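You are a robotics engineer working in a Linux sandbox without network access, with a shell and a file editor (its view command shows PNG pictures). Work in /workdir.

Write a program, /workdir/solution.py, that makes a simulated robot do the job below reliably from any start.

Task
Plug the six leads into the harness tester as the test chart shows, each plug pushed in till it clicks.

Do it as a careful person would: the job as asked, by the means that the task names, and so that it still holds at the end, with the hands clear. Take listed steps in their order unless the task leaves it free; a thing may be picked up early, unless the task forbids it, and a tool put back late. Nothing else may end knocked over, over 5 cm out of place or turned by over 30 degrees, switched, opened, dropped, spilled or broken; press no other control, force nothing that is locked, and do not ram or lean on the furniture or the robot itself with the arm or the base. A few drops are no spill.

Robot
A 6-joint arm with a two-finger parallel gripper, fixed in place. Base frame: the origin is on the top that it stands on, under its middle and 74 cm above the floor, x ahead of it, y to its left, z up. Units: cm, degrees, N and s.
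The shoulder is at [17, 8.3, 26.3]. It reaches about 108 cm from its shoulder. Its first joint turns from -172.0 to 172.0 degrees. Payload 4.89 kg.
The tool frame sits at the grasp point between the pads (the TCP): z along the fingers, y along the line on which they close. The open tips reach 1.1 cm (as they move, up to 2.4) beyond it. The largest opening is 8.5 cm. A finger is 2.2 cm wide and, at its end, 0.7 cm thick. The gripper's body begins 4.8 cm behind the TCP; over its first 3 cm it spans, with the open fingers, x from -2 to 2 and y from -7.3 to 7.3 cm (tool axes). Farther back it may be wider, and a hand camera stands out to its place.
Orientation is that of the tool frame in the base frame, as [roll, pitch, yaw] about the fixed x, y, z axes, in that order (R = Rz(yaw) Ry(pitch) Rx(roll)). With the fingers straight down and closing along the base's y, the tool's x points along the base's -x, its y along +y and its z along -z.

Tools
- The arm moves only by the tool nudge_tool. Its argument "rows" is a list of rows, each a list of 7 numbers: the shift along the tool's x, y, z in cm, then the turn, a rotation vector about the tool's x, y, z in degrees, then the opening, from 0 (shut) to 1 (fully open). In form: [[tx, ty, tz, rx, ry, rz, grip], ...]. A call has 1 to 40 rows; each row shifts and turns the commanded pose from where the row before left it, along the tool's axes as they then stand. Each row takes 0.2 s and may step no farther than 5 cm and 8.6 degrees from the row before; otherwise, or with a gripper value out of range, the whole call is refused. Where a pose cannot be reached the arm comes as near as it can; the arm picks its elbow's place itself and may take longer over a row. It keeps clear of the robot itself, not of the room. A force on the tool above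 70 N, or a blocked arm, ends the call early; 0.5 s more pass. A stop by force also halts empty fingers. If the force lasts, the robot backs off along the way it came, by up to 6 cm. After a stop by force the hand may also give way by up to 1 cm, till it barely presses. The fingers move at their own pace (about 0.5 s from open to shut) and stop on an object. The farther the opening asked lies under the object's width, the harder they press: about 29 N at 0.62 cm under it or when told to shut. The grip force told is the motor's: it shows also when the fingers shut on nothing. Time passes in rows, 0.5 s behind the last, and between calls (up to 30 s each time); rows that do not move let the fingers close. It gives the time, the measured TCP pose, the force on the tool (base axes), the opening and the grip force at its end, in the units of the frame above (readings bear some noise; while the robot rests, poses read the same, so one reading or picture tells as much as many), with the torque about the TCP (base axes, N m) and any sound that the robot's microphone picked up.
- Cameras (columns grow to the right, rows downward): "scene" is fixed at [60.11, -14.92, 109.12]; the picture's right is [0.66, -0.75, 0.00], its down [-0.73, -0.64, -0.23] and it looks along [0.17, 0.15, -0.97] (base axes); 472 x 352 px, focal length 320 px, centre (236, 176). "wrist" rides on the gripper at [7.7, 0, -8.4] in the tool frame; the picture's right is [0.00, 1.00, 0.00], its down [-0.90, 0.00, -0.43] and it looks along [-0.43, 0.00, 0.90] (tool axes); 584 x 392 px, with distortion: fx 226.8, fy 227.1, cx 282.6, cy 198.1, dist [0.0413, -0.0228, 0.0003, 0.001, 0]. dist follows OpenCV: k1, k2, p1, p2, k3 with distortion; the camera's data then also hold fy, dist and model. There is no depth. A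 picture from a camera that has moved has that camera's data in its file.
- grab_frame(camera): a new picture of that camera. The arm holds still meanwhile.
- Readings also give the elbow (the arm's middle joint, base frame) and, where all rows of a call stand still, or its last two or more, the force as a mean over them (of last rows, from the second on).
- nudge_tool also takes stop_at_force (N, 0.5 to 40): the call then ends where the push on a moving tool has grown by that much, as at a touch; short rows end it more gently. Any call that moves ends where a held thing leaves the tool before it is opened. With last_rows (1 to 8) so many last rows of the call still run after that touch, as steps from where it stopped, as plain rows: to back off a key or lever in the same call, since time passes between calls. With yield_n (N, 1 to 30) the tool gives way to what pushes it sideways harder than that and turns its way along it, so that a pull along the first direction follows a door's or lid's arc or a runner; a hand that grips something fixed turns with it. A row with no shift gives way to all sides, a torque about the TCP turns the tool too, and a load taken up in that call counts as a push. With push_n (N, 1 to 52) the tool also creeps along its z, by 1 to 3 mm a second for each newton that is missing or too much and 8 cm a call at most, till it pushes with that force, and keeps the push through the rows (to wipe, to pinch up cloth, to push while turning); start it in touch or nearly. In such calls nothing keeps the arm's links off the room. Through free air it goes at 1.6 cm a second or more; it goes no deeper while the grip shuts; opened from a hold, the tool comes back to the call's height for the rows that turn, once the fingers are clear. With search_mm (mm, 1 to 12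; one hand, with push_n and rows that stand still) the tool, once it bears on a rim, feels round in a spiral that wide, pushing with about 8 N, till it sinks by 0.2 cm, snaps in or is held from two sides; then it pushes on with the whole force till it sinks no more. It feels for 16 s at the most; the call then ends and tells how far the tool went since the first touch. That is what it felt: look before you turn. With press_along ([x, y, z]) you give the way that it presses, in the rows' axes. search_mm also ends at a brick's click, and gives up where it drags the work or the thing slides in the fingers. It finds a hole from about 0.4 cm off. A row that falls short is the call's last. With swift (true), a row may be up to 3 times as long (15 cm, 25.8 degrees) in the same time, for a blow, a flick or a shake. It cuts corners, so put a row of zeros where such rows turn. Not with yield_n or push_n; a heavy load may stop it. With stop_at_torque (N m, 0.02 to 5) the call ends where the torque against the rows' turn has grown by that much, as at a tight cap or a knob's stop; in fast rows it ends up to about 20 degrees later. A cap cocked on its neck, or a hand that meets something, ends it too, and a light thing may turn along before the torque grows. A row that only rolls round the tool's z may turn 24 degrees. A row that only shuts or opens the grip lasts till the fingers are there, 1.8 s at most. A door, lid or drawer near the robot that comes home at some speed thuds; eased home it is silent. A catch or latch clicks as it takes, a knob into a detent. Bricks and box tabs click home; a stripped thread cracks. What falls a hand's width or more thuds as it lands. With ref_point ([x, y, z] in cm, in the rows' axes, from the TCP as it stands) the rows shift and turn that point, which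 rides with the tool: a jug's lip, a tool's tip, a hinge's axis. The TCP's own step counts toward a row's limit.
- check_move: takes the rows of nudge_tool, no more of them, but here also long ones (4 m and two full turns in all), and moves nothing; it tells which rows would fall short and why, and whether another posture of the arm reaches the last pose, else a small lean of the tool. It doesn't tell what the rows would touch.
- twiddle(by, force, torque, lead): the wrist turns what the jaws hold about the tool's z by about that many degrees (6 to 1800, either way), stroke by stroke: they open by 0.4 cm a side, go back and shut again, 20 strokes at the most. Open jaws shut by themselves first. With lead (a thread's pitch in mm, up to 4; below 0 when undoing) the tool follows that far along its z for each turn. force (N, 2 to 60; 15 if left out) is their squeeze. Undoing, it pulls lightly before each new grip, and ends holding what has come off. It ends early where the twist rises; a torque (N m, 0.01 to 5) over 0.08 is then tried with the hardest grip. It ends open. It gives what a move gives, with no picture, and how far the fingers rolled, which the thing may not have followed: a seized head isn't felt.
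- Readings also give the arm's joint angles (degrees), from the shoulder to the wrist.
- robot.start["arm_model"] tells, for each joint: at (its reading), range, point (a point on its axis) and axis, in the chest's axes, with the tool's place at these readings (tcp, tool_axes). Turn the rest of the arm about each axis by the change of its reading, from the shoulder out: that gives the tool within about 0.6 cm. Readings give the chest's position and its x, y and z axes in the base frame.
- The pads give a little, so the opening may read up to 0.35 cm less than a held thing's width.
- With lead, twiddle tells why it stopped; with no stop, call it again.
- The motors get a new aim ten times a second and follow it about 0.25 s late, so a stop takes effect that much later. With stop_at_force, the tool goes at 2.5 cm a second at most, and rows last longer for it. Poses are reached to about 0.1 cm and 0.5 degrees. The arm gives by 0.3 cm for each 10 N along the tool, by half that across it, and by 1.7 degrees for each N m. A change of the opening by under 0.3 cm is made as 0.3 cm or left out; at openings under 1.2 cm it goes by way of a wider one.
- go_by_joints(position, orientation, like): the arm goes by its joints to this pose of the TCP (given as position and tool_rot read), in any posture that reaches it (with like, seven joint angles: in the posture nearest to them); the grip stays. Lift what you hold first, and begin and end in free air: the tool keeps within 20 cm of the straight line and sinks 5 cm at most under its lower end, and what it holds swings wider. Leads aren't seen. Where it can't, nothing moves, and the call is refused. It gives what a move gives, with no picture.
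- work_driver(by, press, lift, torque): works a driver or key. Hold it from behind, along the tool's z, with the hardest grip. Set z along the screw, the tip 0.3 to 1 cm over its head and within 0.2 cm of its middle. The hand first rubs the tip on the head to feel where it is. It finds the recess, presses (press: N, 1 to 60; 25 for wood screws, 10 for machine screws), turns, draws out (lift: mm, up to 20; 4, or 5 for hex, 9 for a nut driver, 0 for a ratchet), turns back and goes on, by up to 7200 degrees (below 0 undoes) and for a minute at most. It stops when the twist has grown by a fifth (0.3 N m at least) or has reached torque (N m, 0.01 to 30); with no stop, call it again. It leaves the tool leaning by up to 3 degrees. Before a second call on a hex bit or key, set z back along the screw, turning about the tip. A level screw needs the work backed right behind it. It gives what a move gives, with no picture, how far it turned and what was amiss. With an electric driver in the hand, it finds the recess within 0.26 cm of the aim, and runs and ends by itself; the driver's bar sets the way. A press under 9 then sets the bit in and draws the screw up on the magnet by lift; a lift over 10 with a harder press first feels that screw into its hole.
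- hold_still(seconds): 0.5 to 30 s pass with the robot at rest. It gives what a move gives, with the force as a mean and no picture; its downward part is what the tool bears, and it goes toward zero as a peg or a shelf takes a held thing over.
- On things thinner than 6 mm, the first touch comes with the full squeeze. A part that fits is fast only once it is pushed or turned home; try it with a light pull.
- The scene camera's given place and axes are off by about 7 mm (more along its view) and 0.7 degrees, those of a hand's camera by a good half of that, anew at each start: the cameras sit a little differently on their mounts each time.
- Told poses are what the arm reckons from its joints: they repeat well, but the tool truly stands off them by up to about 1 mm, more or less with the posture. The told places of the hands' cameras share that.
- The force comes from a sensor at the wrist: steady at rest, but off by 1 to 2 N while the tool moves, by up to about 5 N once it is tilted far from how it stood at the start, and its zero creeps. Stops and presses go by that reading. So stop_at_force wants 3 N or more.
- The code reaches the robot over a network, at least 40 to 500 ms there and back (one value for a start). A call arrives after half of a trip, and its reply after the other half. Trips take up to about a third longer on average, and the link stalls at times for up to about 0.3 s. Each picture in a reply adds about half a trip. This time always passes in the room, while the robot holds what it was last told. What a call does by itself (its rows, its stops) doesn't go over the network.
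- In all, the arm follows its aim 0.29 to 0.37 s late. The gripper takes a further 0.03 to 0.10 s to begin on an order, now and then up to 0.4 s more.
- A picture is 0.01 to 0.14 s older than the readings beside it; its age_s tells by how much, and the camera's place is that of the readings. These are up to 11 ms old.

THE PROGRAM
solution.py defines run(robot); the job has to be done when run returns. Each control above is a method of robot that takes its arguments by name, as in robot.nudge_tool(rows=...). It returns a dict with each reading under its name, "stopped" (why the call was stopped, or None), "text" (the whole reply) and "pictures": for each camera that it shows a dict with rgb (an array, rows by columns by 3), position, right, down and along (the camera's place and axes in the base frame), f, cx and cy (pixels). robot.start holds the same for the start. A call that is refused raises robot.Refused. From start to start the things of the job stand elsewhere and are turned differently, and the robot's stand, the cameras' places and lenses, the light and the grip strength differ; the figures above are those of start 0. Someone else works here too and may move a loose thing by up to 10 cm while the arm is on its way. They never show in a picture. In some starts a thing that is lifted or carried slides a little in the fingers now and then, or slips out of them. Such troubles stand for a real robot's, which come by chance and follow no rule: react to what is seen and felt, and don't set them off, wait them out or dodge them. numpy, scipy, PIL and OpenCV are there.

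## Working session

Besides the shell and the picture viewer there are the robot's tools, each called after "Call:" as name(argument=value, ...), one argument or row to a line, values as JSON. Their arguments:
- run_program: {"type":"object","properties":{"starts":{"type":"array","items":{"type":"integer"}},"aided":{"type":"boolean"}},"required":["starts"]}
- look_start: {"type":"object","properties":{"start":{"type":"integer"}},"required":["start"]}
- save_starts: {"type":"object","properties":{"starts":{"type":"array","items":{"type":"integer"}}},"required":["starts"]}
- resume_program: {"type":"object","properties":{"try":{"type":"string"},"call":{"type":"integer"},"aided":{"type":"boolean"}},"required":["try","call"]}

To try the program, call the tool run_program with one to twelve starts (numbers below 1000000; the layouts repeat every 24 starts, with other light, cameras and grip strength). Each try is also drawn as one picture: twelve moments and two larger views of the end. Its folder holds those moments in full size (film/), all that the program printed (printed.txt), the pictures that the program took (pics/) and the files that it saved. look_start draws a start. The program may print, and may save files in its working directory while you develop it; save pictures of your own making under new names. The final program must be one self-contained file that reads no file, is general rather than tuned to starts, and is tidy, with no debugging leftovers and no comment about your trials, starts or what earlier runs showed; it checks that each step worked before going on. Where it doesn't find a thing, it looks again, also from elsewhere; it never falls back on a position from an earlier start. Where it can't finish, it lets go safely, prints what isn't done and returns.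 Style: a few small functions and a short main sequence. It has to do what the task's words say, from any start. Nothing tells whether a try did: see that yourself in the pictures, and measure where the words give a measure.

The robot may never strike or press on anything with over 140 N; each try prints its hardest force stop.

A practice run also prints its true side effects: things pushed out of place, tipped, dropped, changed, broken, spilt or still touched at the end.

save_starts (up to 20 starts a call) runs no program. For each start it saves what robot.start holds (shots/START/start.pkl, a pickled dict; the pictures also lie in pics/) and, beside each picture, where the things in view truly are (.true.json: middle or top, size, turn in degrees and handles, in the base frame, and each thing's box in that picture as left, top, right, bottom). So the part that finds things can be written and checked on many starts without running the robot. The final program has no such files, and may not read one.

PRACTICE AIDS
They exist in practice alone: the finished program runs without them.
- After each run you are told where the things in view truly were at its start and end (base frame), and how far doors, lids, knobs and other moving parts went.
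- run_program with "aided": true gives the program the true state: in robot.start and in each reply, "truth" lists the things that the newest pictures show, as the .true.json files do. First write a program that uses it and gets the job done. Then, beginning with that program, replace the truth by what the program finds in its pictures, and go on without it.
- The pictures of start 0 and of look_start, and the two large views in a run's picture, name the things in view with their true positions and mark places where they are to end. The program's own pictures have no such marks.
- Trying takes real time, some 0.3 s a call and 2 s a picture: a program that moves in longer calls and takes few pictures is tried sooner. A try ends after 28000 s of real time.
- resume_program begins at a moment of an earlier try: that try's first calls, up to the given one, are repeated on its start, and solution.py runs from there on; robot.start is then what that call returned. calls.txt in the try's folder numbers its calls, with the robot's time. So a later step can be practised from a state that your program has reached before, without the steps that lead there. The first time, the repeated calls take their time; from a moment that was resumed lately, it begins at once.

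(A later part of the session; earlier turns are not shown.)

```bash
cd /workdir && sed -n 900,1370p solution.py
```

```text
    run_up: float = 0.0
    cost: float = 0.0
    is_direct: bool = True
    widths: tuple = (0.9, 2.5)

    @property
    def pose(self):
        return self.place, self.angles

    def way_in(self):
        entry = self.place + self.run_up * turn("z", self.plug.angles[0])[:, 1]
        along = hand_axes(self.angles)[:, 2]
        return [(entry + height * along / along[2], self.angles) for height in (APPROACH, 4.0, 0.0)] + [self.pose]

    def landing(self):
        """Where the fingertips come down, and the line on which they close."""
        axes = hand_axes(self.angles)
        return self.way_in()[2][0] + TIP * axes[:, 2], axes[:, 1]

    def lands_on(self, plug):
        """Whether a finger would come down on some other plug."""
        tips = both_sides(lattice(((-1.3, 1.3), (self.opening / 2, self.opening / 2 + 1), (0.8, TIP)), (10, 4, 3)))
        local = (self.way_in()[2][0] + tips @ hand_axes(self.angles).T - plug.place) @ plug.axes
        return ((local > [-1.1, -1.4, -2]) & (local < [1.1, 2.3, 1])).all(1).any()

    def nose_room(self):
        """How far the plug's nose stands out before the fingertips."""
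        tips = self.place + corners(((-PAD_HALF, PAD_HALF), (0,), (TIP,))) @ hand_axes(self.angles).T
        return ((self.plug.points(NOSE_TIP) - tips) @ self.plug.axes[:, 1]).min()

    def carrying(self, nose, angles=(0, 0, 0)):
        """The hand's pose that has the plug's nose at this place, and the plug at these angles."""
        change = turn("ZYX", angles) @ self.plug.axes.T
        heading = self.angles[0] + wrap(angles[0] - self.plug.angles[0])
        return (nose + change @ (self.place - self.plug.points(NOSE_TIP)),
                hand_angles(change @ hand_axes(self.angles), heading))

    def carried(self, place, angles):
        """The plug, when the hand is at this pose."""
        change = hand_axes(angles) @ hand_axes(self.angles).T
        return Plug(self.plug.colour, place + change @ (self.plug.place - self.place),
                    Rotation.from_matrix(change @ self.plug.axes).as_euler("ZYX", degrees=True))

    def either_way(self):
        """This grasp and, for a hand that stands steep enough, the same with the fingers swapped and the camera behind."""
        return [self] + [replace(self, angles=self.angles * [1, -1, -1] + [half_turn, 0, 0], cost=self.cost + 0.3)
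                         for half_turn in (180, -180) if self.angles[2] < 25]

    def finger_clutter(self, sights, inner, place):
        """How much lies at the tips, beside the fingers (from some way off the middle) and between them, at a place."""
        axes, sides = hand_axes(self.angles).T, (inner, self.opening / 2 + 0.85)
        outside = [both_sides(lattice(((-1.3, 1.3), sides, depths), (9, 4, 5))) for depths in ((1.2, TIP - 0.1), (-2.4, 0.6))]
        between = lattice(((-1.2, 1.2), (-0.36 * self.opening, 0.36 * self.opening), (-2.4, 1.0)), (8, 9, 9))
        return np.array([*(clutter(sights, place + points @ axes) for points in outside),
                         other_leads(sights, place + between @ axes, self.plug)])


def cheapest_first(grasps):
    return sorted(grasps, key=lambda grasp: grasp.cost)


def twisted(plug, skew, roll):
    """A plug as it will lie between fingers that are turned and rolled by so much against it."""
    return replace(plug, place=plug.place + abs(roll) / 50 * UP, angles=plug.angles + [skew, roll, 0])


def plug_grasp(plug, tilt, twist=(0, 0), front=0.85, lift=0.2, run_up=0.0):
    """Fingers on both sides of a plug, their front edge so far before its middle and their tips so high."""
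    plug = twisted(plug, *twist)
    axes = hand_axes((0, 0, tilt))
    tips = corners(((-PAD_HALF, PAD_HALF), (0,), (TIP,))) @ axes.T
    place = [0, front - tips[:, 1].max(), lift - LYING_Z - tips[:, 2].min()]
    opening = 2.75 + 0.04 * abs(twist[0]) + 0.025 * abs(twist[1])
    return Grasp(plug.points(place), hand_angles(plug.axes @ axes, plug.angles[0]), opening, plug, run_up)


def seat_angles(arm, grasp, socket, roll=0):
    """The angles of a held plug at which the arm reaches a socket: square, or at the end of its reach a little askew."""
    deep = socket_place(socket) + [0, 0.6, 0]
    leans = (np.array([side * askew, side * askew / 10 + roll, 0]) for askew in np.arange(0, 6.5, 0.1) for side in (-1, 1))
    return next((angles for angles in leans if arm.in_reach(*grasp.carrying(deep, angles), margin=0.15)), None)


def tilt_costs(arm, plug, socket):
    """The tilts of the hand that get a plug into a socket, each with a cost that is nothing for the squarest."""
    leans = {tilt: seat_angles(arm, plug_grasp(plug, tilt), socket) for tilt in TILTS}
    askew = {tilt: abs(lean[0]) for tilt, lean in leans.items() if lean is not None}
    if not askew:
        raise Trouble(f"{socket} is out of reach")
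    best = min(askew, key=askew.get)
    return {tilt: 0.004 * abs(tilt - best) + 0.4 * (askew[tilt] - askew[best]) for tilt in askew}


def ways_to_socket(bench, grasp, socket):
    """Paths that lift a plug and bring it before its socket; a first plug spreads its lead along the bench's front."""
    mouth, lean = socket_place(socket), seat_angles(bench.arm, grasp, socket)
    nose = grasp.plug.points(NOSE_TIP)
    lanes = (-14, -10, -5) if len(bench.open_sockets(grasp.plug.colour)) == 2 else (-7, -4)
    if bench.loops_around(grasp.plug.place):
        lanes = sorted({max(lane, min(nose[1], -3.5)) for lane in lanes})
    lifted = raised(grasp.pose, CARRY_Z - grasp.plug.place[2])
    clear = lifted[0] - [0, max(nose[1] + 3.0, 0), 0], lifted[1]
    for lane in lanes if lean is not None else ():
        for inward in (1, 4):
            way = [lifted, clear, grasp.carrying(np.array([mouth[0] - inward * np.sign(mouth[0]), lane, CARRY_Z]), lean),
                   grasp.carrying(mouth + [0.12 * lean[0], -3.2, 1.2], lean)]
            if bench.is_open_way([grasp.pose] + way, 2.0, ignore_seated=True):
                yield way
                break


def grasp_risk(bench, grasp, sights):
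    """The risk that the fingers miss or meet something; a run-up may also sweep a lead against the nose or draw it taut."""
    plug, inner = grasp.plug, grasp.opening / 2 - 0.12
    risk = grasp.finger_clutter(sights, inner, grasp.way_in()[2][0]) @ [3, 5, 25]
    risk += 0.3 * bench.times_tried(grasp) + 6 * max(0.62 - plug.match, 0)
    if grasp.run_up:
        risk += 0.15 + 0.03 * max(grasp.run_up, 0) + grasp.finger_clutter(sights, inner, grasp.place) @ [0.4, 1.5, 0]
    if grasp.run_up > 3:
        ahead = plug.points(lattice(((-0.6, 0.6), (2.3, 4.8), (-0.5, 0.2)), (4, 14, 2)))
        risk += 3 * other_leads(sights, ahead, plug) + bench.strains(grasp.landing()[0], plug.points([0, -1.5, 0]))
    return risk


def plan_grasp(bench, plug, sights, socket):
    """The best grasp of a loose plug, or None. One that does not reach the socket serves to lay the plug elsewhere."""
    options, costs = [], tilt_costs(bench.arm, plug, socket)
    for tilt, twist, (front, lift), run_up in itertools.product(TILTS, TWISTS, HOLDS, (0, -2.3, 2, 4, 6)):
        if run_up and (any(twist) or front < 0.5):
            continue
        grasp = replace(plug_grasp(plug, tilt, twist, front, lift, run_up), is_direct=tilt in costs and not twist[1])
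        grasp.cost = (costs.get(tilt, 0.7) + 0.018 * abs(twist[0]) + 0.05 * abs(twist[1]) + 0.1 * (0.85 - front)
                      + 0.15 * (lift - 0.2) + grasp_risk(bench, grasp, sights))
        options += grasp.either_way()
    return next((grasp for grasp in cheapest_first(options)
                 if bench.can_take(grasp) and (not grasp.is_direct or any(ways_to_socket(bench, grasp, socket)))), None)


def pace(bench, place):
    """The step and the force limit for a move to or from a place: gentler among finished leads."""
    return {"step": 0.2, "force": 4.5} if bench.loops_around(place) else {"step": 0.5, "force": 6}


def take(bench, grasp, opening=0.0):
    """Come down on a grasp and shut the fingers; gives the width of what they hold."""
    arm = bench.arm
    over, near, entry, _ = grasp.way_in()
    bench.landings.append(grasp.landing())
    bench.travel(over, grasp.opening)
    arm.move(near)
    if not arm.move(entry, step=0.5, force=6):
        if arm.pose()[0][2] > entry[0][2] + 0.4:
            raise Trouble("the fingers came down on something")
        arm.shift(0.12 * UP)
    if grasp.run_up and not arm.shift(grasp.place - entry[0], **pace(bench, entry[0])):
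        back_out(bench, grasp)
        raise Trouble("the fingers ran into something")
    return arm.grip(opening)


def back_out(bench, grasp):
    """Open the fingers and undo a run-up, so that a lead that it swept along lies slack again."""
    bench.arm.grip(grasp.opening)
    bench.arm.move(grasp.way_in()[2], step=0.4, force=8)


def let_go(bench):
    """Open the fingers a little and draw them out, up and away from the tester."""
    arm = bench.arm
    if arm.opening <= 1:
        arm.grip(np.clip(arm.reply["grip_width"] + 0.9, 1.6, FULL_OPEN))
    place, angles = arm.pose()
    if place[2] < SAFE_Z:
        along = hand_axes(angles)[:, 2]
        out = place + 2.5 * along / along[2], angles
        ways = [out, raised(out, max(SAFE_Z + 1 - out[0][2], 1))], [raised((place, angles), SAFE_Z + 1 - place[2])]
        arm.move(*ways[not arm.in_reach(*ways[0][-1])], step=1.0, force=15)


def recover(bench, trouble):
    """Say what went wrong, and let go."""
    print(f"A step failed at {bench.arm.reply['clock']:.0f} s: {trouble}.")
    let_go(bench)


# ---------------------------------------------------------------- moving a plug to a better spot

def hides(colour, plug):
    """How much a lead, once it hangs between its sockets, is in the way of a loose plug."""
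    left, right = (socket_place(name)[0] for name in CHART[colour])
    x = np.linspace(left, right, 41)
    y = -4 - 0.43 * np.sqrt(CABLE_LENGTH ** 2 - (right - left) ** 2) * (1 - abs(np.linspace(-1, 1, 41)) ** 1.5)
    near = np.clip(1.6 - np.hypot(x - plug.place[0], y - plug.place[1]).min() / 3.5, 0, 1)
    inside = left < plug.place[0] < right and plug.place[1] > np.interp(plug.place[0], x, y)
    beneath = np.clip([2 - abs(plug.place[0] - x[[0, -1]]).min() / 2.7, 2.25 + plug.place[1] / 4], 0, 1).prod()
    return max(near, 0.5 * inside, 3 * beneath)


def exposure(bench, spot):
    """How much the other leads, and the finished ones above all, are in the way of a plug laid on some spot."""
    return max(hides(colour, spot) * (1 if bench.open_sockets(colour) else 1.6) for colour in CHART if colour != spot.colour)


def reach_cost(bench, spot, tilts):
    """The cost of the best plain grasp of a plug on some spot, given the costs of the hand's tilts."""
    grasps = [grasp for tilt in tilts for grasp in replace(plug_grasp(spot, tilt), cost=tilts[tilt]).either_way()]
    return next((grasp.cost for grasp in cheapest_first(grasps) if bench.can_take(grasp)), 2.0)


def free_spots(bench, plug, sights, socket):
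    """Poses to which a plug can be swung on its cable, with room to be gripped there: each a cost and a pose, best first."""
    anchors = [socket_place(name) + [0, -4, 0] for name in CHART[plug.colour] if name in bench.seated]
    room = lattice(((-2.8, 2.8), (-4.5, 2.5), (-0.5, 1.7)), (12, 15, 2))
    tilts, spots = tilt_costs(bench.arm, plug, socket), []
    for across, along in itertools.product(np.arange(-15.0, 16.0, 2.5), np.arange(-20.0, 11.0, 2.5)):
        place = (plug.place + turn("z", plug.angles[0]) @ [across, along, 0]) * [1, 1, 0] + LYING_Z * UP
        spot = Plug(plug.colour, place, np.array([wrap(plug.angles[0] - np.degrees(np.arctan(across / 14))), 0, 0]))
        is_slack = all(np.linalg.norm(place - anchor) < CABLE_LENGTH - 4 for anchor in anchors)
        if is_slack and -27 < place[1] < -7 and abs(place[0]) < 38 and np.hypot(across, along) > 3:
            points = spot.points(room)
            unseen = 1 - np.max([sight.shows("shown", points) for sight in sights], axis=0).mean()
            spots.append((6 * clutter(sights, points, plug.colour) + 0.7 * unseen + 0.015 * np.hypot(across, along)
                          + 0.004 * abs(spot.angles[0]) + 0.012 * abs(place[1] + 19) + bench.chance.uniform(0, 0.1)
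                          + 0.8 * exposure(bench, spot) + 3 * bench.would_loop(plug, place), spot))
    best = sorted(spots, key=cost_of)[:50]
    return sorted(((cost + reach_cost(bench, spot, tilts), spot) for cost, spot in best), key=cost_of)


def pinches(bench, plug, pieces, sights):
    """Pinches on some pieces (cost, place, heading) of a plug's cable; those on this cable alone and with room come first."""
    flat = Plug(plug.colour, plug.place * [1, 1, 0] + LYING_Z * UP, plug.angles * [1, 0, 0])
    options = []
    for cost, point, heading in pieces:
        around = lattice(((-0.6, 0.6), (-1.5, 1.5), (0, 0.3)), (5, 11, 2)) @ turn("z", heading).T
        cost += 2 * clutter(sights, point + around, plug.colour)
        for side, skew, tilt in itertools.product((0, 180), (0, -25, 25), (5, 25, 45)):
            angles = np.array([wrap(heading + side + skew), 0.0, tilt])
            axes = hand_axes(angles)
            lowest = point + turn("z", angles[0]) @ [0, -PAD_HALF * (1 - tilt / 60), max(0.06 - point[2], -1.3)]
            grasp = Grasp(lowest - TIP * axes[:, 2] + PAD_HALF * axes[:, 0], angles, 1.6 + 0.03 * abs(skew), flat,
                          widths=(0.12, 0.55))
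            if bench.is_free(*grasp.pose, grasp.opening):
                grasp.cost = (cost + 0.003 * tilt + 0.005 * abs(skew) + 0.0005 * abs(angles[0]) + 0.3 * bench.times_tried(grasp)
                              + grasp.finger_clutter(sights, 0.5 + 0.02 * abs(skew), grasp.place) @ [4, 8, 15]
                              + bench.chance.uniform(0, 0.1))
                options.append(grasp)
    return filter(bench.can_take, cheapest_first(options))


def cable_grasps(bench, plug, sights):
    """Pinches on a plug's cable, best close behind the plug."""
    pieces = [(0.025 * abs(step - 1.5), point, heading)
              for step, (point, heading, seen) in enumerate(trace_cable(sights, plug, 18)) if seen > 0.6]
    pieces += [(0.3 + 0.025 * np.linalg.norm(point - plug.place), point, heading)
               for point, heading in cable_pieces(sights, plug.colour) if 3.5 < np.linalg.norm(point - plug.place) < 20]
    return pinches(bench, plug, pieces, sights)


def swept_clutter(grasp, path, sights):
    """How much lies in the way of the fingertips and of the plug, as the shut hand follows a path."""
    plug_points = lattice(((-0.9, 0.9), (-2.5, 2.2), (-0.2, 1.0)), (3, 6, 2))
    tip_points = lattice(((-1.1, 1.1), (-0.55 * grasp.opening, 0.55 * grasp.opening), (0, TIP)), (3, 3, 3))
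    total = 0.0
    for start, end in zip([grasp.pose] + path, path):
        points = [np.vstack([grasp.carried(place, angles).points(plug_points), place + tip_points @ hand_axes(angles).T])
                  for place, angles in in_steps([start, end], 1.0, 90.0)[1:]]
        total += np.linalg.norm(end[0] - start[0]) * clutter(sights, np.vstack(points), grasp.plug.colour)
    return total


def pull_paths(bench, grasp, plug, spot):
    """Paths, with their costs, that bring a plug to a spot: a near pinch lifts or steers it, a far one only draws it."""
    rod, move = (grasp.place - plug.place) * [1, 1, 0], (spot.place - plug.place) * [1, 1, 0]
    drawn = move @ rod / np.linalg.norm(rod)
    if np.linalg.norm(rod) < 8:
        end = grasp.carrying(spot.points(NOSE_TIP), spot.angles)
        costs = {0.7: 0.1 * max(-drawn, 0), 4.0: 2.0 * bench.strains(plug.place, spot.place)}
    else:
        end = grasp.place + move, grasp.angles
        costs = {0.7: 0.1 * (np.linalg.norm(move) - drawn) + 0.05 * max(8 - drawn, 0)}
    for lift, cost in costs.items() if end[0][1] > BENCH_FRONT + 1 else ():
        yield cost + bench.strains(grasp.place, end[0]), [raised(grasp.pose, lift), raised(end, lift), raised(end, 0.3)]


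def cable_pulls(bench, plug, sights, socket):
    """Ways to bring a plug to a free spot by its cable: each a cost, a pinch and a path."""
    spots = free_spots(bench, plug, sights, socket)[:40]
    return [(grasp.cost + spot_cost + path_cost + 0.6 * swept_clutter(grasp, path[:2], sights), grasp, path)
            for grasp in itertools.islice(cable_grasps(bench, plug, sights), 6) for spot_cost, spot in spots
            for path_cost, path in pull_paths(bench, grasp, plug, spot)]


def front_grasps(bench, plug, sights, crowd):
    """Grips on the front of a plug or on its nose alone that miss the other plugs of a crowd; the safest come first."""
    options = []
    for (skew, roll), run_up, (tilt, front, opening) in itertools.product(TWISTS, (0, 1.5), FRONT_HOLDS):
        grasp = plug_grasp(plug, tilt, (skew, roll), front, run_up=run_up)
        grasp.opening = opening + 0.015 * front * abs(skew) + 0.025 * abs(roll)
        if not any(grasp.lands_on(other) for other in crowd if other is not plug):
            grasp.cost = 0.008 * abs(skew) + 0.025 * abs(roll) + 0.1 * (front - 2) + grasp_risk(bench, grasp, sights)
            options += grasp.either_way()
    return filter(bench.can_take, cheapest_first(options))


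def nose_pulls(bench, plug, sights, crowd):
    """Ways to draw a plug out of a tangle by its front, best away from a crowd of plugs: each a cost, a grasp and a path."""
    room = lattice(((-2.2, 2.2), (-1.6, 2.6), (-0.5, 1.2)), (12, 10, 3))
    beside = sum((other.place - plug.place) @ plug.axes[:, 0] for other in crowd)
    for grasp in itertools.islice(front_grasps(bench, plug, sights, crowd), 3):
        for across, along in ((0, 4), (0, 6), (-2.5, 4), (2.5, 4), (-4, 2), (4, 2), (-4, 6), (4, 6)):
            place = plug.place + turn("z", plug.angles[0]) @ [across, along, 0]
            spot = Plug(plug.colour, place, plug.angles - [5 * across, 0, 0])
            nose = spot.points(NOSE_TIP)
            end = grasp.carrying(nose, spot.angles)
            path = [raised(grasp.pose, 0.3), raised(end, 0.3), end]
            if BENCH_FRONT + 3 < nose[1] < -2:
                yield (grasp.cost + 6 * clutter(sights, spot.points(room), plug.colour) + 0.03 * across * np.clip(beside, -2, 2)
                       + 0.6 * swept_clutter(grasp, path[1:2], sights) + 2 * bench.strains(plug.place, nose)
                       + 0.4 * exposure(bench, spot), grasp, path)


def neighbours(bench, plug, sights):
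    """The loose plugs that lie against a plug."""
    guesses = [guess for colour in CHART if bench.open_sockets(colour)
               for guess in guess_plugs(sights[0], colour, plug.place, 4.0)]
    others = distinct([fit_plug(sights, guess) for guess in distinct(guesses)])
    return [other for other in others if other.match > 0.55 and 1.6 < np.linalg.norm(other.place - plug.place) < 3.8]


def plan_pull(bench, plug, sights, socket, budget):
    """The cheapest grasp and path that free a plug, or None. A plug that lies against it may be drawn away instead."""
    crowd = [plug] + neighbours(bench, plug, sights[:2])
    options = [(cost + 0.6 * (len(crowd) > 1), *way) for cost, *way in cable_pulls(bench, plug, sights, socket)]
    options += [way for drawn in crowd if drawn.match > 0.5 for way in nose_pulls(bench, drawn, sights, crowd)]
    for cost, grasp, path in sorted(options, key=cost_of):
        if cost < budget and bench.is_open_way(path, grasp.opening):
            return grasp, path
    return None


def pull_free(bench, plug, sights, socket, budget=np.inf):
    """Make room to grip an awkward plug; says whether a way was found that costs no more than some budget."""
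    plan = plan_pull(bench, plug, sights + bench.look_behind(plug), socket, budget)
    if plan is None:
        return False
    arm, (grasp, path) = bench.arm, plan
    width = take(bench, grasp)
    if not grasp.widths[0] < width < grasp.widths[1]:
        raise Trouble(f"the {grasp.plug.colour} lead was not gripped alone")
    if not arm.move(*path, step=0.4, force=4):
        back = (grasp.place - arm.pose()[0]) * [1, 1, 0]
        arm.shift(back * 3 / max(np.linalg.norm(back), 7.5), step=0.4, force=4)
        arm.shift((path[-1][0] - arm.pose()[0]) * UP, step=0.4, force=4)
    bench.last_seen[grasp.plug.colour] = grasp.carried(*arm.pose()).place
    let_go(bench)
    return True


def way_down(bench, grasp, spot):
    """The path that lifts a held plug and lays it on a spot, or None where the hand has no room."""
    start, end = bench.arm.pose(), grasp.carrying(spot.points(NOSE_TIP) + 0.2 * UP, spot.angles)
    path = [raised(start, max(CARRY_Z - grasp.carried(*start).place[2], 0)), raised(end, CARRY_Z - spot.place[2]), end]
    return path if bench.is_open_way([start] + path, 2.0, ignore_seated=True) else None


def lay_down(bench, grasp, spots):
    """Lay a held plug on the first of these spots that the hand gets to; says whether it got to one."""
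    arm = bench.arm
    place, angles = arm.pose()
    if grasp.carried(place, angles).points(NOSE_TIP)[1] > -2.5 and place[2] > SOCKET_Z:
        arm.shift([0, -3, 0], step=0.5, force=25)
    for spot in spots:
        path = arm.reply["grip_width"] > 1 and way_down(bench, grasp, spot)
        if path and arm.move(*path[:2], **pace(bench, spot.place)):
            arm.move(path[2], step=0.5, force=5)
            bench.last_seen[spot.colour] = spot.place
            return True
    if arm.reply["grip_width"] > 1 and grasp.carried(*arm.pose()).place[1] < -7:
        arm.shift((grasp.place - arm.pose()[0]) * UP, step=0.5, force=4)
    return False


# ---------------------------------------------------------------- plugging in

def check_hold(bench, grasp):
    """Look at a held plug; where its nose shows from the front, correct the grasp by how far it has slid and turned."""
    arm, colour = bench.arm, grasp.plug.colour
    if not 1.45 < arm.reply["grip_width"] < 2.5:
        raise Trouble(f"the {colour} plug is not between the fingers")
    view, plug = arm.look(), grasp.carried(*arm.pose())
    window = np.zeros(view.picture["rgb"].shape[:2], np.uint8)
    for box in (((-0.85, 0.85), (-2.6, 1.6), (0.6, 0.8)), ((-1.6, 1.6), (1.5, 3.4), (0.6, 0.8))):
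        cv2.fillConvexPoly(window, cv2.convexHull(view.pixels(plug.points(corners(box))).round().astype(np.int32)), 1)
    sight = Sight(view, arm.white, window == 0)
    if is_straddled(sight, plug):
        raise Trouble(f"another lead is between the fingers with the {colour} plug")
    if (view.place - plug.place) @ plug.axes[:, 1] < -5 or sight.shows("shown", plug.points(NOSE)).max() < 0.5:
        return grasp
    fitted = fit_plug([sight], plug)
    if fitted.match < 0.6:
        fitted = max(fitted, fit_plug([sight], replace(plug, place=plug.points([0, -1.2, 0]))), key=lambda fit: fit.match)
    slid, turned = (fitted.place - plug.place) @ plug.axes[:, 1], wrap(fitted.angles[0] - plug.angles[0])
    if fitted.match < 0.3 or not -1.7 < slid < 1.0 or abs(turned) > 15:
        raise Trouble(f"the {colour} plug is not in its place between the fingers")
    aside = (fitted.place - plug.place) @ view.axes[:, 0]
    if fitted.match > 0.7 and abs(aside) < 0.3 and abs(turned) < 3:
        arm.centre_camera(aside)
    place = grasp.plug.points([-0.45 * np.radians(turned), slid, 0])
    return replace(grasp, plug=Plug(colour, place, grasp.plug.angles + [turned, 0, 0]))


def press(bench, grasp, socket, lean):
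    """Push a held plug at its socket, and rock it where it sticks; says whether it clicked, and how deep it went."""
    arm = bench.arm
    for pitch in (0, 6, -6):
        heard, nose = len(arm.sounds), grasp.carried(*arm.pose()).points(NOSE_TIP)
        angles = lean + [0, 0, pitch]
        arm.move(grasp.carrying(nose, angles), grasp.carrying(nose * [1, 0, 1] + [0, 2.3, 0], angles),
                 step=0.15, force=22 + abs(lean[0]))
        depth = grasp.carried(*arm.pose()).points(NOSE_TIP)[1]
        if arm.sounds[heard:][-1:] == ["snap"]:
            return True, depth
        if arm.reply["grip_width"] < 1.7 or depth > 1.2:
            raise Trouble(f"the plug gave way in the fingers at {socket}")
        if depth < 0.25 or not arm.reply["stopped"] or abs(lean[0]) > 2:
            break
    return False, depth


def is_wedged(arm):
    """Whether the held plug resists a small move to the side."""
    start = arm.pose()
    free = arm.shift([-0.6 * np.sign(start[0][0]), 0, 0], step=0.1, force=6)
    arm.move(start, step=0.2, force=20)
    return not free


def push_home(bench, grasp, socket):
    """Get a held plug into its socket, aiming about the best place so far till it enters; says whether it clicked."""
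    arm, aim, deepest = bench.arm, socket_place(socket) + [0, -0.7, -0.05], 0.25
    for x, z, roll in AIMS:
        lean = seat_angles(arm, grasp, socket, roll)
        if lean is None:
            continue
        nose = grasp.carried(*arm.pose()).points(NOSE_TIP)
        out = [grasp.carrying(nose * [1, 0, 1] + [0, -0.7, 0], lean)] if nose[1] > -0.7 else []
        arm.move(*out, grasp.carrying(aim + [x, 0, z], lean), step=0.5, force=25 if out else 10)
        clicked, depth = press(bench, grasp, socket, lean)
        if clicked or depth > 0.3 and is_wedged(arm):
            return clicked
        if depth > deepest:
            aim, deepest = aim + [x, 0, z], depth
    raise Trouble(f"the plug did not enter {socket}")


def slide_out(bench, grasp, sights):
    """Slide a held plug low over the bench till no other lead lies on it and it can be lifted; gives the grasp there."""
    beside = lattice(((-1.35, 1.35), (-4.0, 2.6), (0.4, 2.8)), (2, 34, 3))
    options = []
    for across, along in itertools.product((0, -2.5, 2.5), (0, -2, 2, -3.5, 3.5, -5, 5)):
        pose = grasp.place + turn("z", grasp.plug.angles[0]) @ [across, along, 0.4], grasp.angles
        plug = grasp.carried(*pose)
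        is_clear = plug.points(NOSE)[:, 1].max() < -0.7 and bench.is_free(*pose, 2.0)
        if across == along == 0 or is_clear and along * grasp.run_up >= 0 and not bench.strains(grasp.place, pose[0]):
            options.append((7 * clutter(sights, plug.points(beside), plug.colour) + 0.5 * swept_clutter(grasp, [pose], sights)
                            + 0.03 * abs(along) + 0.06 * abs(across) + 0.3 * bool(grasp.run_up and not along)
                            + (not is_clear), across, along, pose))
    pose = min(options)[-1]
    bench.arm.move(pose, **pace(bench, pose[0]))
    place, angles = raised(pose, -0.4)
    return replace(grasp, place=place, plug=grasp.carried(place, angles))
```

```bash
cd /workdir && sed -n 1370,1805p solution.py
```

```text
    return replace(grasp, place=place, plug=grasp.carried(place, angles))


def carry(bench, grasp, socket):
    """Bring a held plug before its socket; where its lead catches, take another way."""
    for way in ways_to_socket(bench, grasp, socket):
        if bench.arm.move(*way, **pace(bench, grasp.plug.place)):
            return
        if bench.arm.reply["grip_width"] < 1.5:
            raise Trouble(f"the {grasp.plug.colour} plug slipped from the fingers")
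    raise Trouble(f"the {grasp.plug.colour} plug did not get to {socket}")


def regrip(bench, grasp, plug):
    """Open the fingers and shut them anew on a plug that lies so; gives that grasp, or None where there is no room."""
    place, angles = grasp.carrying(plug.points(NOSE_TIP), plug.angles)
    if not bench.is_free(place, angles, grasp.opening):
        return None
    bench.arm.grip(grasp.opening)
    bench.arm.move((place, angles), force=6)
    bench.arm.grip(0.0)
    return replace(grasp, place=place, angles=angles, plug=plug)


def pick_up(bench, planned):
    """Take a plug, and again where it stands on an edge or has moved in the fingers; gives the grasp as it came out."""
    grasp, width = planned, take(bench, planned)
    for roll in (14, -14, 28, -28) if 2.09 < width < 2.55 else ():
        if abs(bench.arm.reply["grip_width"] - PLUG_WIDTH) > 0.1:
            grasp = regrip(bench, planned, twisted(planned.plug, 0, roll)) or grasp
    try:
        held = check_hold(bench, grasp)
        slid, turned = np.linalg.norm(held.plug.place - grasp.plug.place), abs(held.plug.angles - grasp.plug.angles)[0]
        again = (slid > 0.28 or turned > 1.8) and regrip(bench, grasp, held.plug)
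        return check_hold(bench, again) if again else held
    except Trouble:
        back_out(bench, planned)
        raise


def righting_rolls(bench, socket):
    """Rolls for a plug that lay on its side: first outward, which also lays its lead's bend flat, and the next time inward."""
    bench.rolled.append(socket)
    side = np.sign(socket_place(socket)[0]) * (1 if bench.rolled.count(socket) % 2 else -1)
    return 45 * side, 30 * side


def narrowness(bench, plug, spot):
    """By how much a plug's lead would be spread too little, with the plug on some spot, for its bend to fall flat."""
    mates = sorted(bench.loose[plug.colour], key=lambda other: np.linalg.norm(other.place - plug.place))[1:]
    return sum(max(15 - abs((spot.place - mate.place) @ plug.axes[:, 0]), 0) for mate in mates)


def set_aside(bench, grasp, sights, socket):
    """Lay a held plug on a free spot; one that lay on its side is rolled on the way, and laid well away from its mate."""
    plug, is_on_side = grasp.plug, bench.arm.reply["grip_width"] < 1.78
    options = [(cost + 2 * bench.strains(plug.place, spot.place) + 0.1 * is_on_side * narrowness(bench, plug, spot), spot)
               for cost, spot in free_spots(bench, plug, sights, socket)]
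    rolls = righting_rolls(bench, socket) if is_on_side else [0]
    spots = (replace(spot, place=spot.place + abs(roll) / 30 * UP, angles=spot.angles + [0, roll, 0])
             for _, spot in sorted(options, key=cost_of) for roll in rolls)
    reached = itertools.islice((spot for spot in spots if way_down(bench, grasp, spot)), 2)
    if not lay_down(bench, grasp, [*reached, plug]):
        raise Trouble(f"the {plug.colour} plug could not be set aside")
    let_go(bench)


def insert(bench, grasp, sights, socket):
    """Take a plug, carry it to its socket and push it home. One held amiss is set aside, and one that fails put back."""
    grasp = slide_out(bench, pick_up(bench, grasp), sights)
    bench.landings.pop()
    if not (grasp.is_direct and grasp.nose_room() > 1.05 and -0.12 < bench.arm.reply["grip_width"] - PLUG_WIDTH < 0.2):
        return set_aside(bench, grasp, sights, socket)
    try:
        carry(bench, grasp, socket)
        grasp = check_hold(bench, grasp)
        clicked = push_home(bench, grasp, socket)
    except Trouble:
        lay_down(bench, grasp, [grasp.plug])
        raise
    let_go(bench)
    if not clicked:
        return reseat(bench, socket)
    bench.seated.add(socket)
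    if abs(grasp.carried(*bench.arm.pose()).angles[0]) > 2:
        tamp(bench, socket)


# ---------------------------------------------------------------- plugs that stick in their sockets

def grasp_in_socket(bench, socket, gap, from_behind=False):
    """A grasp on a plug that stands so far out of its socket: on its sides, or behind its shoulders."""
    for roll, tilt in itertools.product((0, -3.5, 3.5, -7, 7, -9, 9), (32, 42, 22)):
        plug = Plug(COLOUR_OF[socket], socket_place(socket) + [0, SEATED_Y - gap, 0], np.array([0.0, roll, 0.0]))
        behind = {"front": BODY[0, 1], "lift": LYING_Z - 2 * PAD_HALF * np.sin(np.radians(tilt))}
        grasp = plug_grasp(plug, tilt, **behind if from_behind else {})
        if bench.can_take(grasp, ignore_seated=True) and bench.arm.in_reach(grasp.place + [0, 1.5, 0], grasp.angles):
            return grasp
    raise Trouble(f"the plug in {socket} is out of reach")


def tamp(bench, socket):
    """Push the plug in a socket on from behind, a fingertip on each side of its cable; says whether it clicked."""
    arm, heard = bench.arm, len(bench.arm.sounds)
    take(bench, grasp_in_socket(bench, socket, 1.1, from_behind=True), opening=1.0)
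    arm.shift([0, 2.5, 0], step=0.15, force=24)
    arm.shift([0, -0.9, 0], step=0.5, force=24)
    let_go(bench)
    return "snap" in arm.sounds[heard:]


def reseat(bench, socket):
    """Push home a plug that sticks short of its seat; one that stays stuck is drawn out for a new try."""
    clicked = socket in bench.seated
    bench.seated.discard(socket)
    for _ in range(3):
        clicked |= tamp(bench, socket)
        gap = bench.look_at_sockets([socket])[0].get(socket)
        if gap is None:
            return
        if clicked and gap < FLUSH:
            return bench.seated.add(socket)
    grasp = grasp_in_socket(bench, socket, gap)
    if abs(take(bench, grasp) - PLUG_WIDTH) < 0.25:
        lay_down(bench, grasp, [Plug(grasp.plug.colour, np.array([0.8 * grasp.place[0], -12, LYING_Z]), np.zeros(3))])
    raise Trouble(f"the plug did not click into {socket}")


def check_sockets(bench, names):
    """Look at some sockets, and push home the plugs that stick in them short of the click; says whether all was well."""
    gaps, _ = bench.look_at_sockets(names)
    doubtful = [name for name in names if name not in bench.seated or gaps.get(name, np.inf) > FLUSH]
    bench.seated -= set(doubtful) - set(gaps)
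    for name in [name for name in doubtful if name in gaps]:
        try:
            reseat(bench, name)
        except Trouble as trouble:
            recover(bench, trouble)
    return not doubtful


def press_flush(bench):
    """Push once more on plugs that stand askew or out farther than the rest; a black outline comes out a little short."""
    for _ in range(2):
        gaps, skews = bench.look_at_sockets(bench.seated)
        gaps = {name: gap + 0.07 * (COLOUR_OF[name] == "black") for name, gap in gaps.items()}
        proud = [name for name, gap in gaps.items() if gap > np.median(list(gaps.values())) + 0.07 or skews[name] > 0.15]
        for name in proud:
            tamp(bench, name)
        if not proud:
            return


# ---------------------------------------------------------------- drawing a lead out of the way

def hook_pose(place, heading):
    """The pose that has the fingertips just over the bench at some place, and lower beyond the bench's edge."""
    axes = hand_axes((heading, 0, HOOK_TILT))
    height = 0.04 if place[1] > BENCH_FRONT - 6 else -0.4
    return [*place[:2], height - PAD_HALF * axes[2, 0]] - TIP * axes[:, 2], np.array([heading, 0, HOOK_TILT])


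def hook_start(plugs, sights):
    """A bare place between the two legs of a loose lead and the place of its bend, or None."""
    footprint = lattice(((-1.3, 1.3), (-1.3, 1.3), (0.1, 0.4)), (9, 9, 2))
    legs = [[point for point, _, _ in trace_cable(sights, plug, 15)] for plug in plugs]
    for step, (left, right) in reversed(list(enumerate(zip(*legs)))[7:]):
        place = (left + right) / 2 * [1, 1, 0]
        if 3.2 < np.linalg.norm(left - right) < 9 and place[1] > BENCH_FRONT + 1 and clutter(sights, place + footprint) < 0.06:
            rod = place - (plugs[0].place + plugs[1].place) / 2 * [1, 1, 0]
            return place, place + (18 - step) * rod / np.linalg.norm(rod)
    return None


def drags(bench, plugs, sights):
    """Ways to draw a loose lead to the front by its bend: each a cost, the plugs as they would trail, and a path."""
    start = hook_start(plugs, sights)
    if start is None:
        return
    (landing, bend), colour = start, plugs[0].colour
    heading = np.degrees(np.arctan2(bend[0] - landing[0], landing[1] - bend[1]))
    body, fingers, room = (lattice(((-half, half), span, (-0.6, 0)), (13, 13, 2))
                           for half, span in ((1.0, (-2, 0)), (2.6, (-2, 0)), (2.4, (-3.5, 2.5))))
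    for way in (0, -18, 18):
        path = [hook_pose(landing, heading), hook_pose(bend, heading)]
        cost = 0.2 + 0.003 * abs(way) + 0.3 * sum(np.linalg.norm(landing - old) < 3 for old, _ in bench.landings)
        for far in range(2, 25, 2):
            swing = (way - heading) * (1 - np.exp(-far / 18))
            place = bend - far * turn("z", way)[:, 1]
            path = path + [hook_pose(place, heading + swing)]
            trailing = [Plug(colour, place + turn("z", swing) @ (plug.place - bend), plug.angles + [swing, 0, 0])
                        for plug in plugs]
            cost += 0.01 + 2 * sum(clutter(sights, plug.points(body), colour) for plug in trailing)
            cost += 4 * clutter(sights, place + LYING_Z * UP + fingers @ turn("z", heading + swing).T, colour)
            is_too_far = min(plug.place[1] for plug in trailing) < PARKING_Y
            if cost > 0.7 or is_too_far or not bench.is_free(*raised(path[-1], 1), HOOK_OPENING):
                break
            yield cost + 4 * sum(clutter(sights, plug.points(room), colour) for plug in trailing), trailing, path


def draw_back(bench, path):
    """Set the shut fingers down inside a lead's bend, open them to its width and draw it along a path."""
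    arm = bench.arm
    bench.landings.append((path[0][0] * [1, 1, 0], UP))
    bench.travel(raised(path[0], APPROACH), 0.6)
    arm.move(raised(path[0], 2))
    if arm.move(raised(path[0], 0.2), step=0.5, force=6):
        arm.grip(HOOK_OPENING)
        arm.move(*path, step=0.5, force=8)
        arm.shift(0.8 * turn("z", arm.pose()[1][0])[:, 1] + 0.2 * UP, step=0.5, force=8)
    arm.grip(1.6)
    let_go(bench)


# ---------------------------------------------------------------- parting leads that are woven together

def way_up(bench, grasp):
    """The path that lifts a pinched lead till it hangs clear of the bench, or None."""
    ways = [[raised(grasp.pose, 1), (np.array([share * grasp.place[0], -15, HANG_Z]), grasp.angles)] for share in (1, 0.7, 0.3)]
    return next((way for way in ways if bench.is_open_way(way, 1.0)), None)


def bend_pinches(bench, found, sights):
    """Pinches at the bends of two leads that run over and under each other and cross no third; the upper one comes first."""
    over, options = crossings(sights, found, least_contrast=50), []
    for colour, other in itertools.permutations(found, 2):
        below = over.count((other, colour))
        met = {pair for pair in over if colour in pair or other in pair}
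        for plug in found[colour] if met == {(colour, other), (other, colour)} else ():
            pieces = [(0.3 * below + 0.08 * abs(step - 19), point, heading)
                      for step, (point, heading, seen) in enumerate(trace_cable(sights, plug, 23)) if seen > 0.6 and step > 15]
            options += itertools.islice((grasp for grasp in pinches(bench, plug, pieces, sights) if way_up(bench, grasp)), 1)
    return cheapest_first(options)


def flipping_side(grasp, own):
    """The hand's heading that has the hollow of a pinched bend face the front; so laid down, a lead falls flat."""
    offsets = (own - grasp.place) * [1, 1, 0]
    hollow = offsets[np.linalg.norm(offsets, axis=1) < 9].sum(0)
    return -90 if hollow @ turn("z", grasp.angles[0])[:, 0] > 0 else 90


def lanes(bench, grasp, own, others):
    """Paths that lay a lead, hanging from its bend, plugs toward the tester; those farthest from other leads come first."""
    arc = [(0, -22.5 * np.cos(rise), TIP + 0.6 + 26 * np.sin(rise)) for rise in np.radians([80, 60, 45, 30, 15, 0])]
    arc = np.array([(0, -8, 33), (0, 0, 32)] + arc)
    options, start, best_side = [], bench.arm.pose(), flipping_side(grasp, own)
    for x, swing in itertools.product(np.arange(-34.0, 37.0), (0, -20, 20, -35, 35)):
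        plugs, axes = np.array([x, 22.5 * np.cos(np.radians(swing)) - 28, 0]), turn("z", swing)
        across, along, _ = ((others - plugs) @ axes).T
        nearness = np.clip((7 - abs(across)) / 5, 0, 1)
        cost = (nearness * (abs(along + 2) < 6)).max() + 0.6 * (nearness * (abs(along + 15) < 9)).max() + 0.004 * abs(swing)
        for side, tilt in itertools.product((90, -90), (5, 25, -15)):
            path = [(place, np.array([swing + side, 0, tilt])) for place in plugs + arc @ axes.T]
            effort = 0.005 * abs(tilt - grasp.angles[2]) + 0.003 * abs(x - start[0][0])
            options.append((cost + effort + 0.8 * (side != best_side), path))
    paths = (path for _, path in sorted(options, key=cost_of) if bench.is_free(*path[1], 1.0))
    return (path for path in paths if bench.is_open_way([start] + path, 1.0))


def lift_out(bench, grasp, own, others):
    """Lift a lead by its bend till it hangs clear, and lay it in a free lane; own and others are points along the leads."""
    if not grasp.widths[0] < take(bench, grasp) < grasp.widths[1]:
        raise Trouble(f"the {grasp.plug.colour} lead was not gripped alone")
    path = [raised(grasp.pose, 0.3)]
    if bench.arm.move(*way_up(bench, grasp), step=0.6, force=6):
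        path = next(lanes(bench, grasp, own, others), path)
    bench.arm.move(*path, step=0.6, force=6)
    let_go(bench)


def unweave(bench):
    """Part loose leads that are woven together, or they would end up wound round each other."""
    lifted = set()
    for _ in range(3):
        found, sights = bench.survey(CHART)
        grasps = bend_pinches(bench, {colour: found[colour] for colour in found if colour not in lifted}, sights)
        if not grasps:
            return
        colour = grasps[0].plug.colour
        others = course(sights, [plug for other in found if other != colour for plug in found[other]])
        try:
            lift_out(bench, grasps[0], course(sights, found[colour]), others)
            lifted.add(colour)
        except Trouble as trouble:
            recover(bench, trouble)


# ---------------------------------------------------------------- what to do next

def pair_ends(plugs, sockets):
    """Loose plugs with their sockets, the left one with A. First comes the one that spreads the lead more."""
    if len(sockets) == 1 or len(plugs) == 1:
        return [(plugs[0], min(sockets, key=lambda name: abs(socket_place(name)[0] - plugs[0].place[0])))]
    right = sum(plug.axes[:, 0] for plug in plugs) + [0.3, 0, 0]
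    left, right = sorted(plugs, key=lambda plug: plug.place @ right)
    spreads = [np.linalg.norm(socket_place(name) - other.place) for name, other in zip(sockets, (right, left))]
    ends = [(left, sockets[0]), (right, sockets[1])][::1 if spreads[0] > spreads[1] else -1]
    return ends if min(spreads) > 9 else ends[:1]


def fetch_unseen(bench, colour):
    """Draw out by its cable a plug that shows nowhere on the bench, as if it lay beneath its socket."""
    socket = bench.chance.choice(bench.open_sockets(colour))
    plug = Plug(colour, np.array([socket_place(socket)[0], -3.0, LYING_Z]), np.zeros(3))
    if not pull_free(bench, plug, [bench.look_from(plug.place + [side, -4, 22]) for side in (-6, 6)], socket):
        raise Trouble(f"no loose {colour} plug was found")


def plug_in(bench, colour, tries=28):
    """Get one more plug of a lead into its socket, freeing it first where it is awkward; says whether it went."""
    open_before, pulls, misses, lost = bench.open_sockets(colour), 0, 0, 0
    for attempt in range(tries):
        try:
            plugs = bench.find(colour)
            if not plugs:
                fetch_unseen(bench, colour)
                continue
            ends = pair_ends(plugs, bench.open_sockets(colour))
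            plug, socket = ends[attempt // 4 % len(ends)]
            plug, sights = bench.inspect(plug)
            if plug.match < 0.35:
                lost += 1
                if lost % 2 == 0:
                    fetch_unseen(bench, colour)
                raise Trouble(f"the {colour} plug is no longer there")
            grasp = plan_grasp(bench, plug, sights, socket)
            risk = (grasp.cost if grasp else np.inf) + 0.3 * misses - 0.5 * pulls - 0.6
            pulls += risk > 0
            if not (risk > 0 and pull_free(bench, plug, sights, socket, budget=0.8 + 5 * risk)) and grasp:
                insert(bench, grasp, sights, socket)
        except Trouble as trouble:
            misses += 1
            recover(bench, trouble)
            bench.go_home()
            check_sockets(bench, bench.open_sockets(colour))
        if "pop" in bench.arm.sounds:
            check_sockets(bench, COLOUR_OF)
            bench.arm.sounds.clear()
        if bench.seated.intersection(open_before) or bench.is_late():
            break
    return bool(bench.seated.intersection(open_before))


def hindrance(colour, own_plugs, plugs):
    """How much a lead, as it is carried to its sockets and then hangs there, hinders taking some other plugs."""
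    swept = [socket_place(name)[0] for name in CHART[colour]] + [plug.place[0] for plug in own_plugs]
    return sum(hides(colour, plug) + 0.18 * (min(swept) < plug.place[0] < max(swept)) for plug in plugs)


def plan_leads(bench, found, sights):
    """The best lead to plug in next, and the path of a drag that should come before it, if any.

    The best order takes upper, begun and entangled leads early, and hinders the other plugs least, where they lie
    or are drawn to. Of two entangled leads the one with more slack comes second. Only a lead that crosses no other is drawn.
    """
    over, options, harm = set(crossings(sights, found)), {}, {}
    for late, plugs in found.items():
        entangled = [other for other in found if {(late, other), (other, late)} <= over]
        is_urgent = entangled or len(bench.open_sockets(late)) == 1 or any(bench.loops_around(plug.place) for plug in plugs)
        options[late] = [(0.0, plugs, None)]
        if not is_urgent and len(plugs) == 2 and not any(late in pair for pair in over):
            options[late] += drags(bench, plugs, sights)
        for early in found:
            harm[early, late] = (np.array([hindrance(early, found[early], option[1]) for option in options[late]])
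                                 + 1.2 * ((late, early) in over) + 0.4 * bool(is_urgent)
                                 + 0.2 * (early in entangled) * max(socket_span(late) - socket_span(early), 0))

    def costs(order):
        return [np.array([option[0] for option in options[late]]) + sum(harm[early, late] for early in order[:number])
                for number, late in enumerate(order)]

    order = min(itertools.permutations(found), key=lambda order: sum(cost.min() for cost in costs(order)))
    chosen = [options[colour][cost.argmin()] for colour, cost in zip(order, costs(order))]
    return order[0], min((option for option in chosen if option[2]), key=cost_of, default=[None])[-1]


def next_lead(bench, colours):
    """Draw back the leads that would come to lie under others, and give the lead to plug in next."""
    for _ in colours:
        colour, path = plan_leads(bench, *bench.survey(colours))
        if path is None:
            break
        try:
            draw_back(bench, path)
        except Trouble as trouble:
            recover(bench, trouble)
    return colour


# ---------------------------------------------------------------- the job

def plug_all(bench):
    """Plug in one lead after the other; a lead that will not go in is left for the next round."""
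    stuck = set()
    for _ in range(2 * len(CHART)):
        colours = [colour for colour in CHART if bench.open_sockets(colour) and colour not in stuck]
        if not colours or bench.is_late():
            break
        colour = next_lead(bench, colours)
        print(f"Plugging in the {colour} lead.")
        if not all(plug_in(bench, colour) for _ in range(2) if bench.open_sockets(colour)):
            stuck.add(colour)


def withdraw(bench):
    """Let go and bring the hand clear of the work."""
    with contextlib.suppress(Trouble):
        let_go(bench)
    with contextlib.suppress(Trouble):
        bench.go_home()
        bench.arm.shift(10 * UP)


def run(robot):
    arm = Arm(robot)
    try:
        calibrate(arm)
    except Trouble as trouble:
        print(f"Not done: no lead is plugged in, since {trouble}.")
        return
    bench = Bench(arm)
    with contextlib.suppress(Trouble):
        unweave(bench)
    for _ in range(ROUNDS):
        try:
            plug_all(bench)
            press_flush(bench)
            if check_sockets(bench, COLOUR_OF) or bench.is_late():
                break
        except Trouble as trouble:
            print(f"A round ended early: {trouble}.")
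            withdraw(bench)
    withdraw(bench)
    left = [f"{colour} in {name}" for name, colour in COLOUR_OF.items() if name not in bench.seated]
    print(f"Not done: {', '.join(left)}." if left else "All twelve plugs have clicked in and sit as the chart shows.")
```

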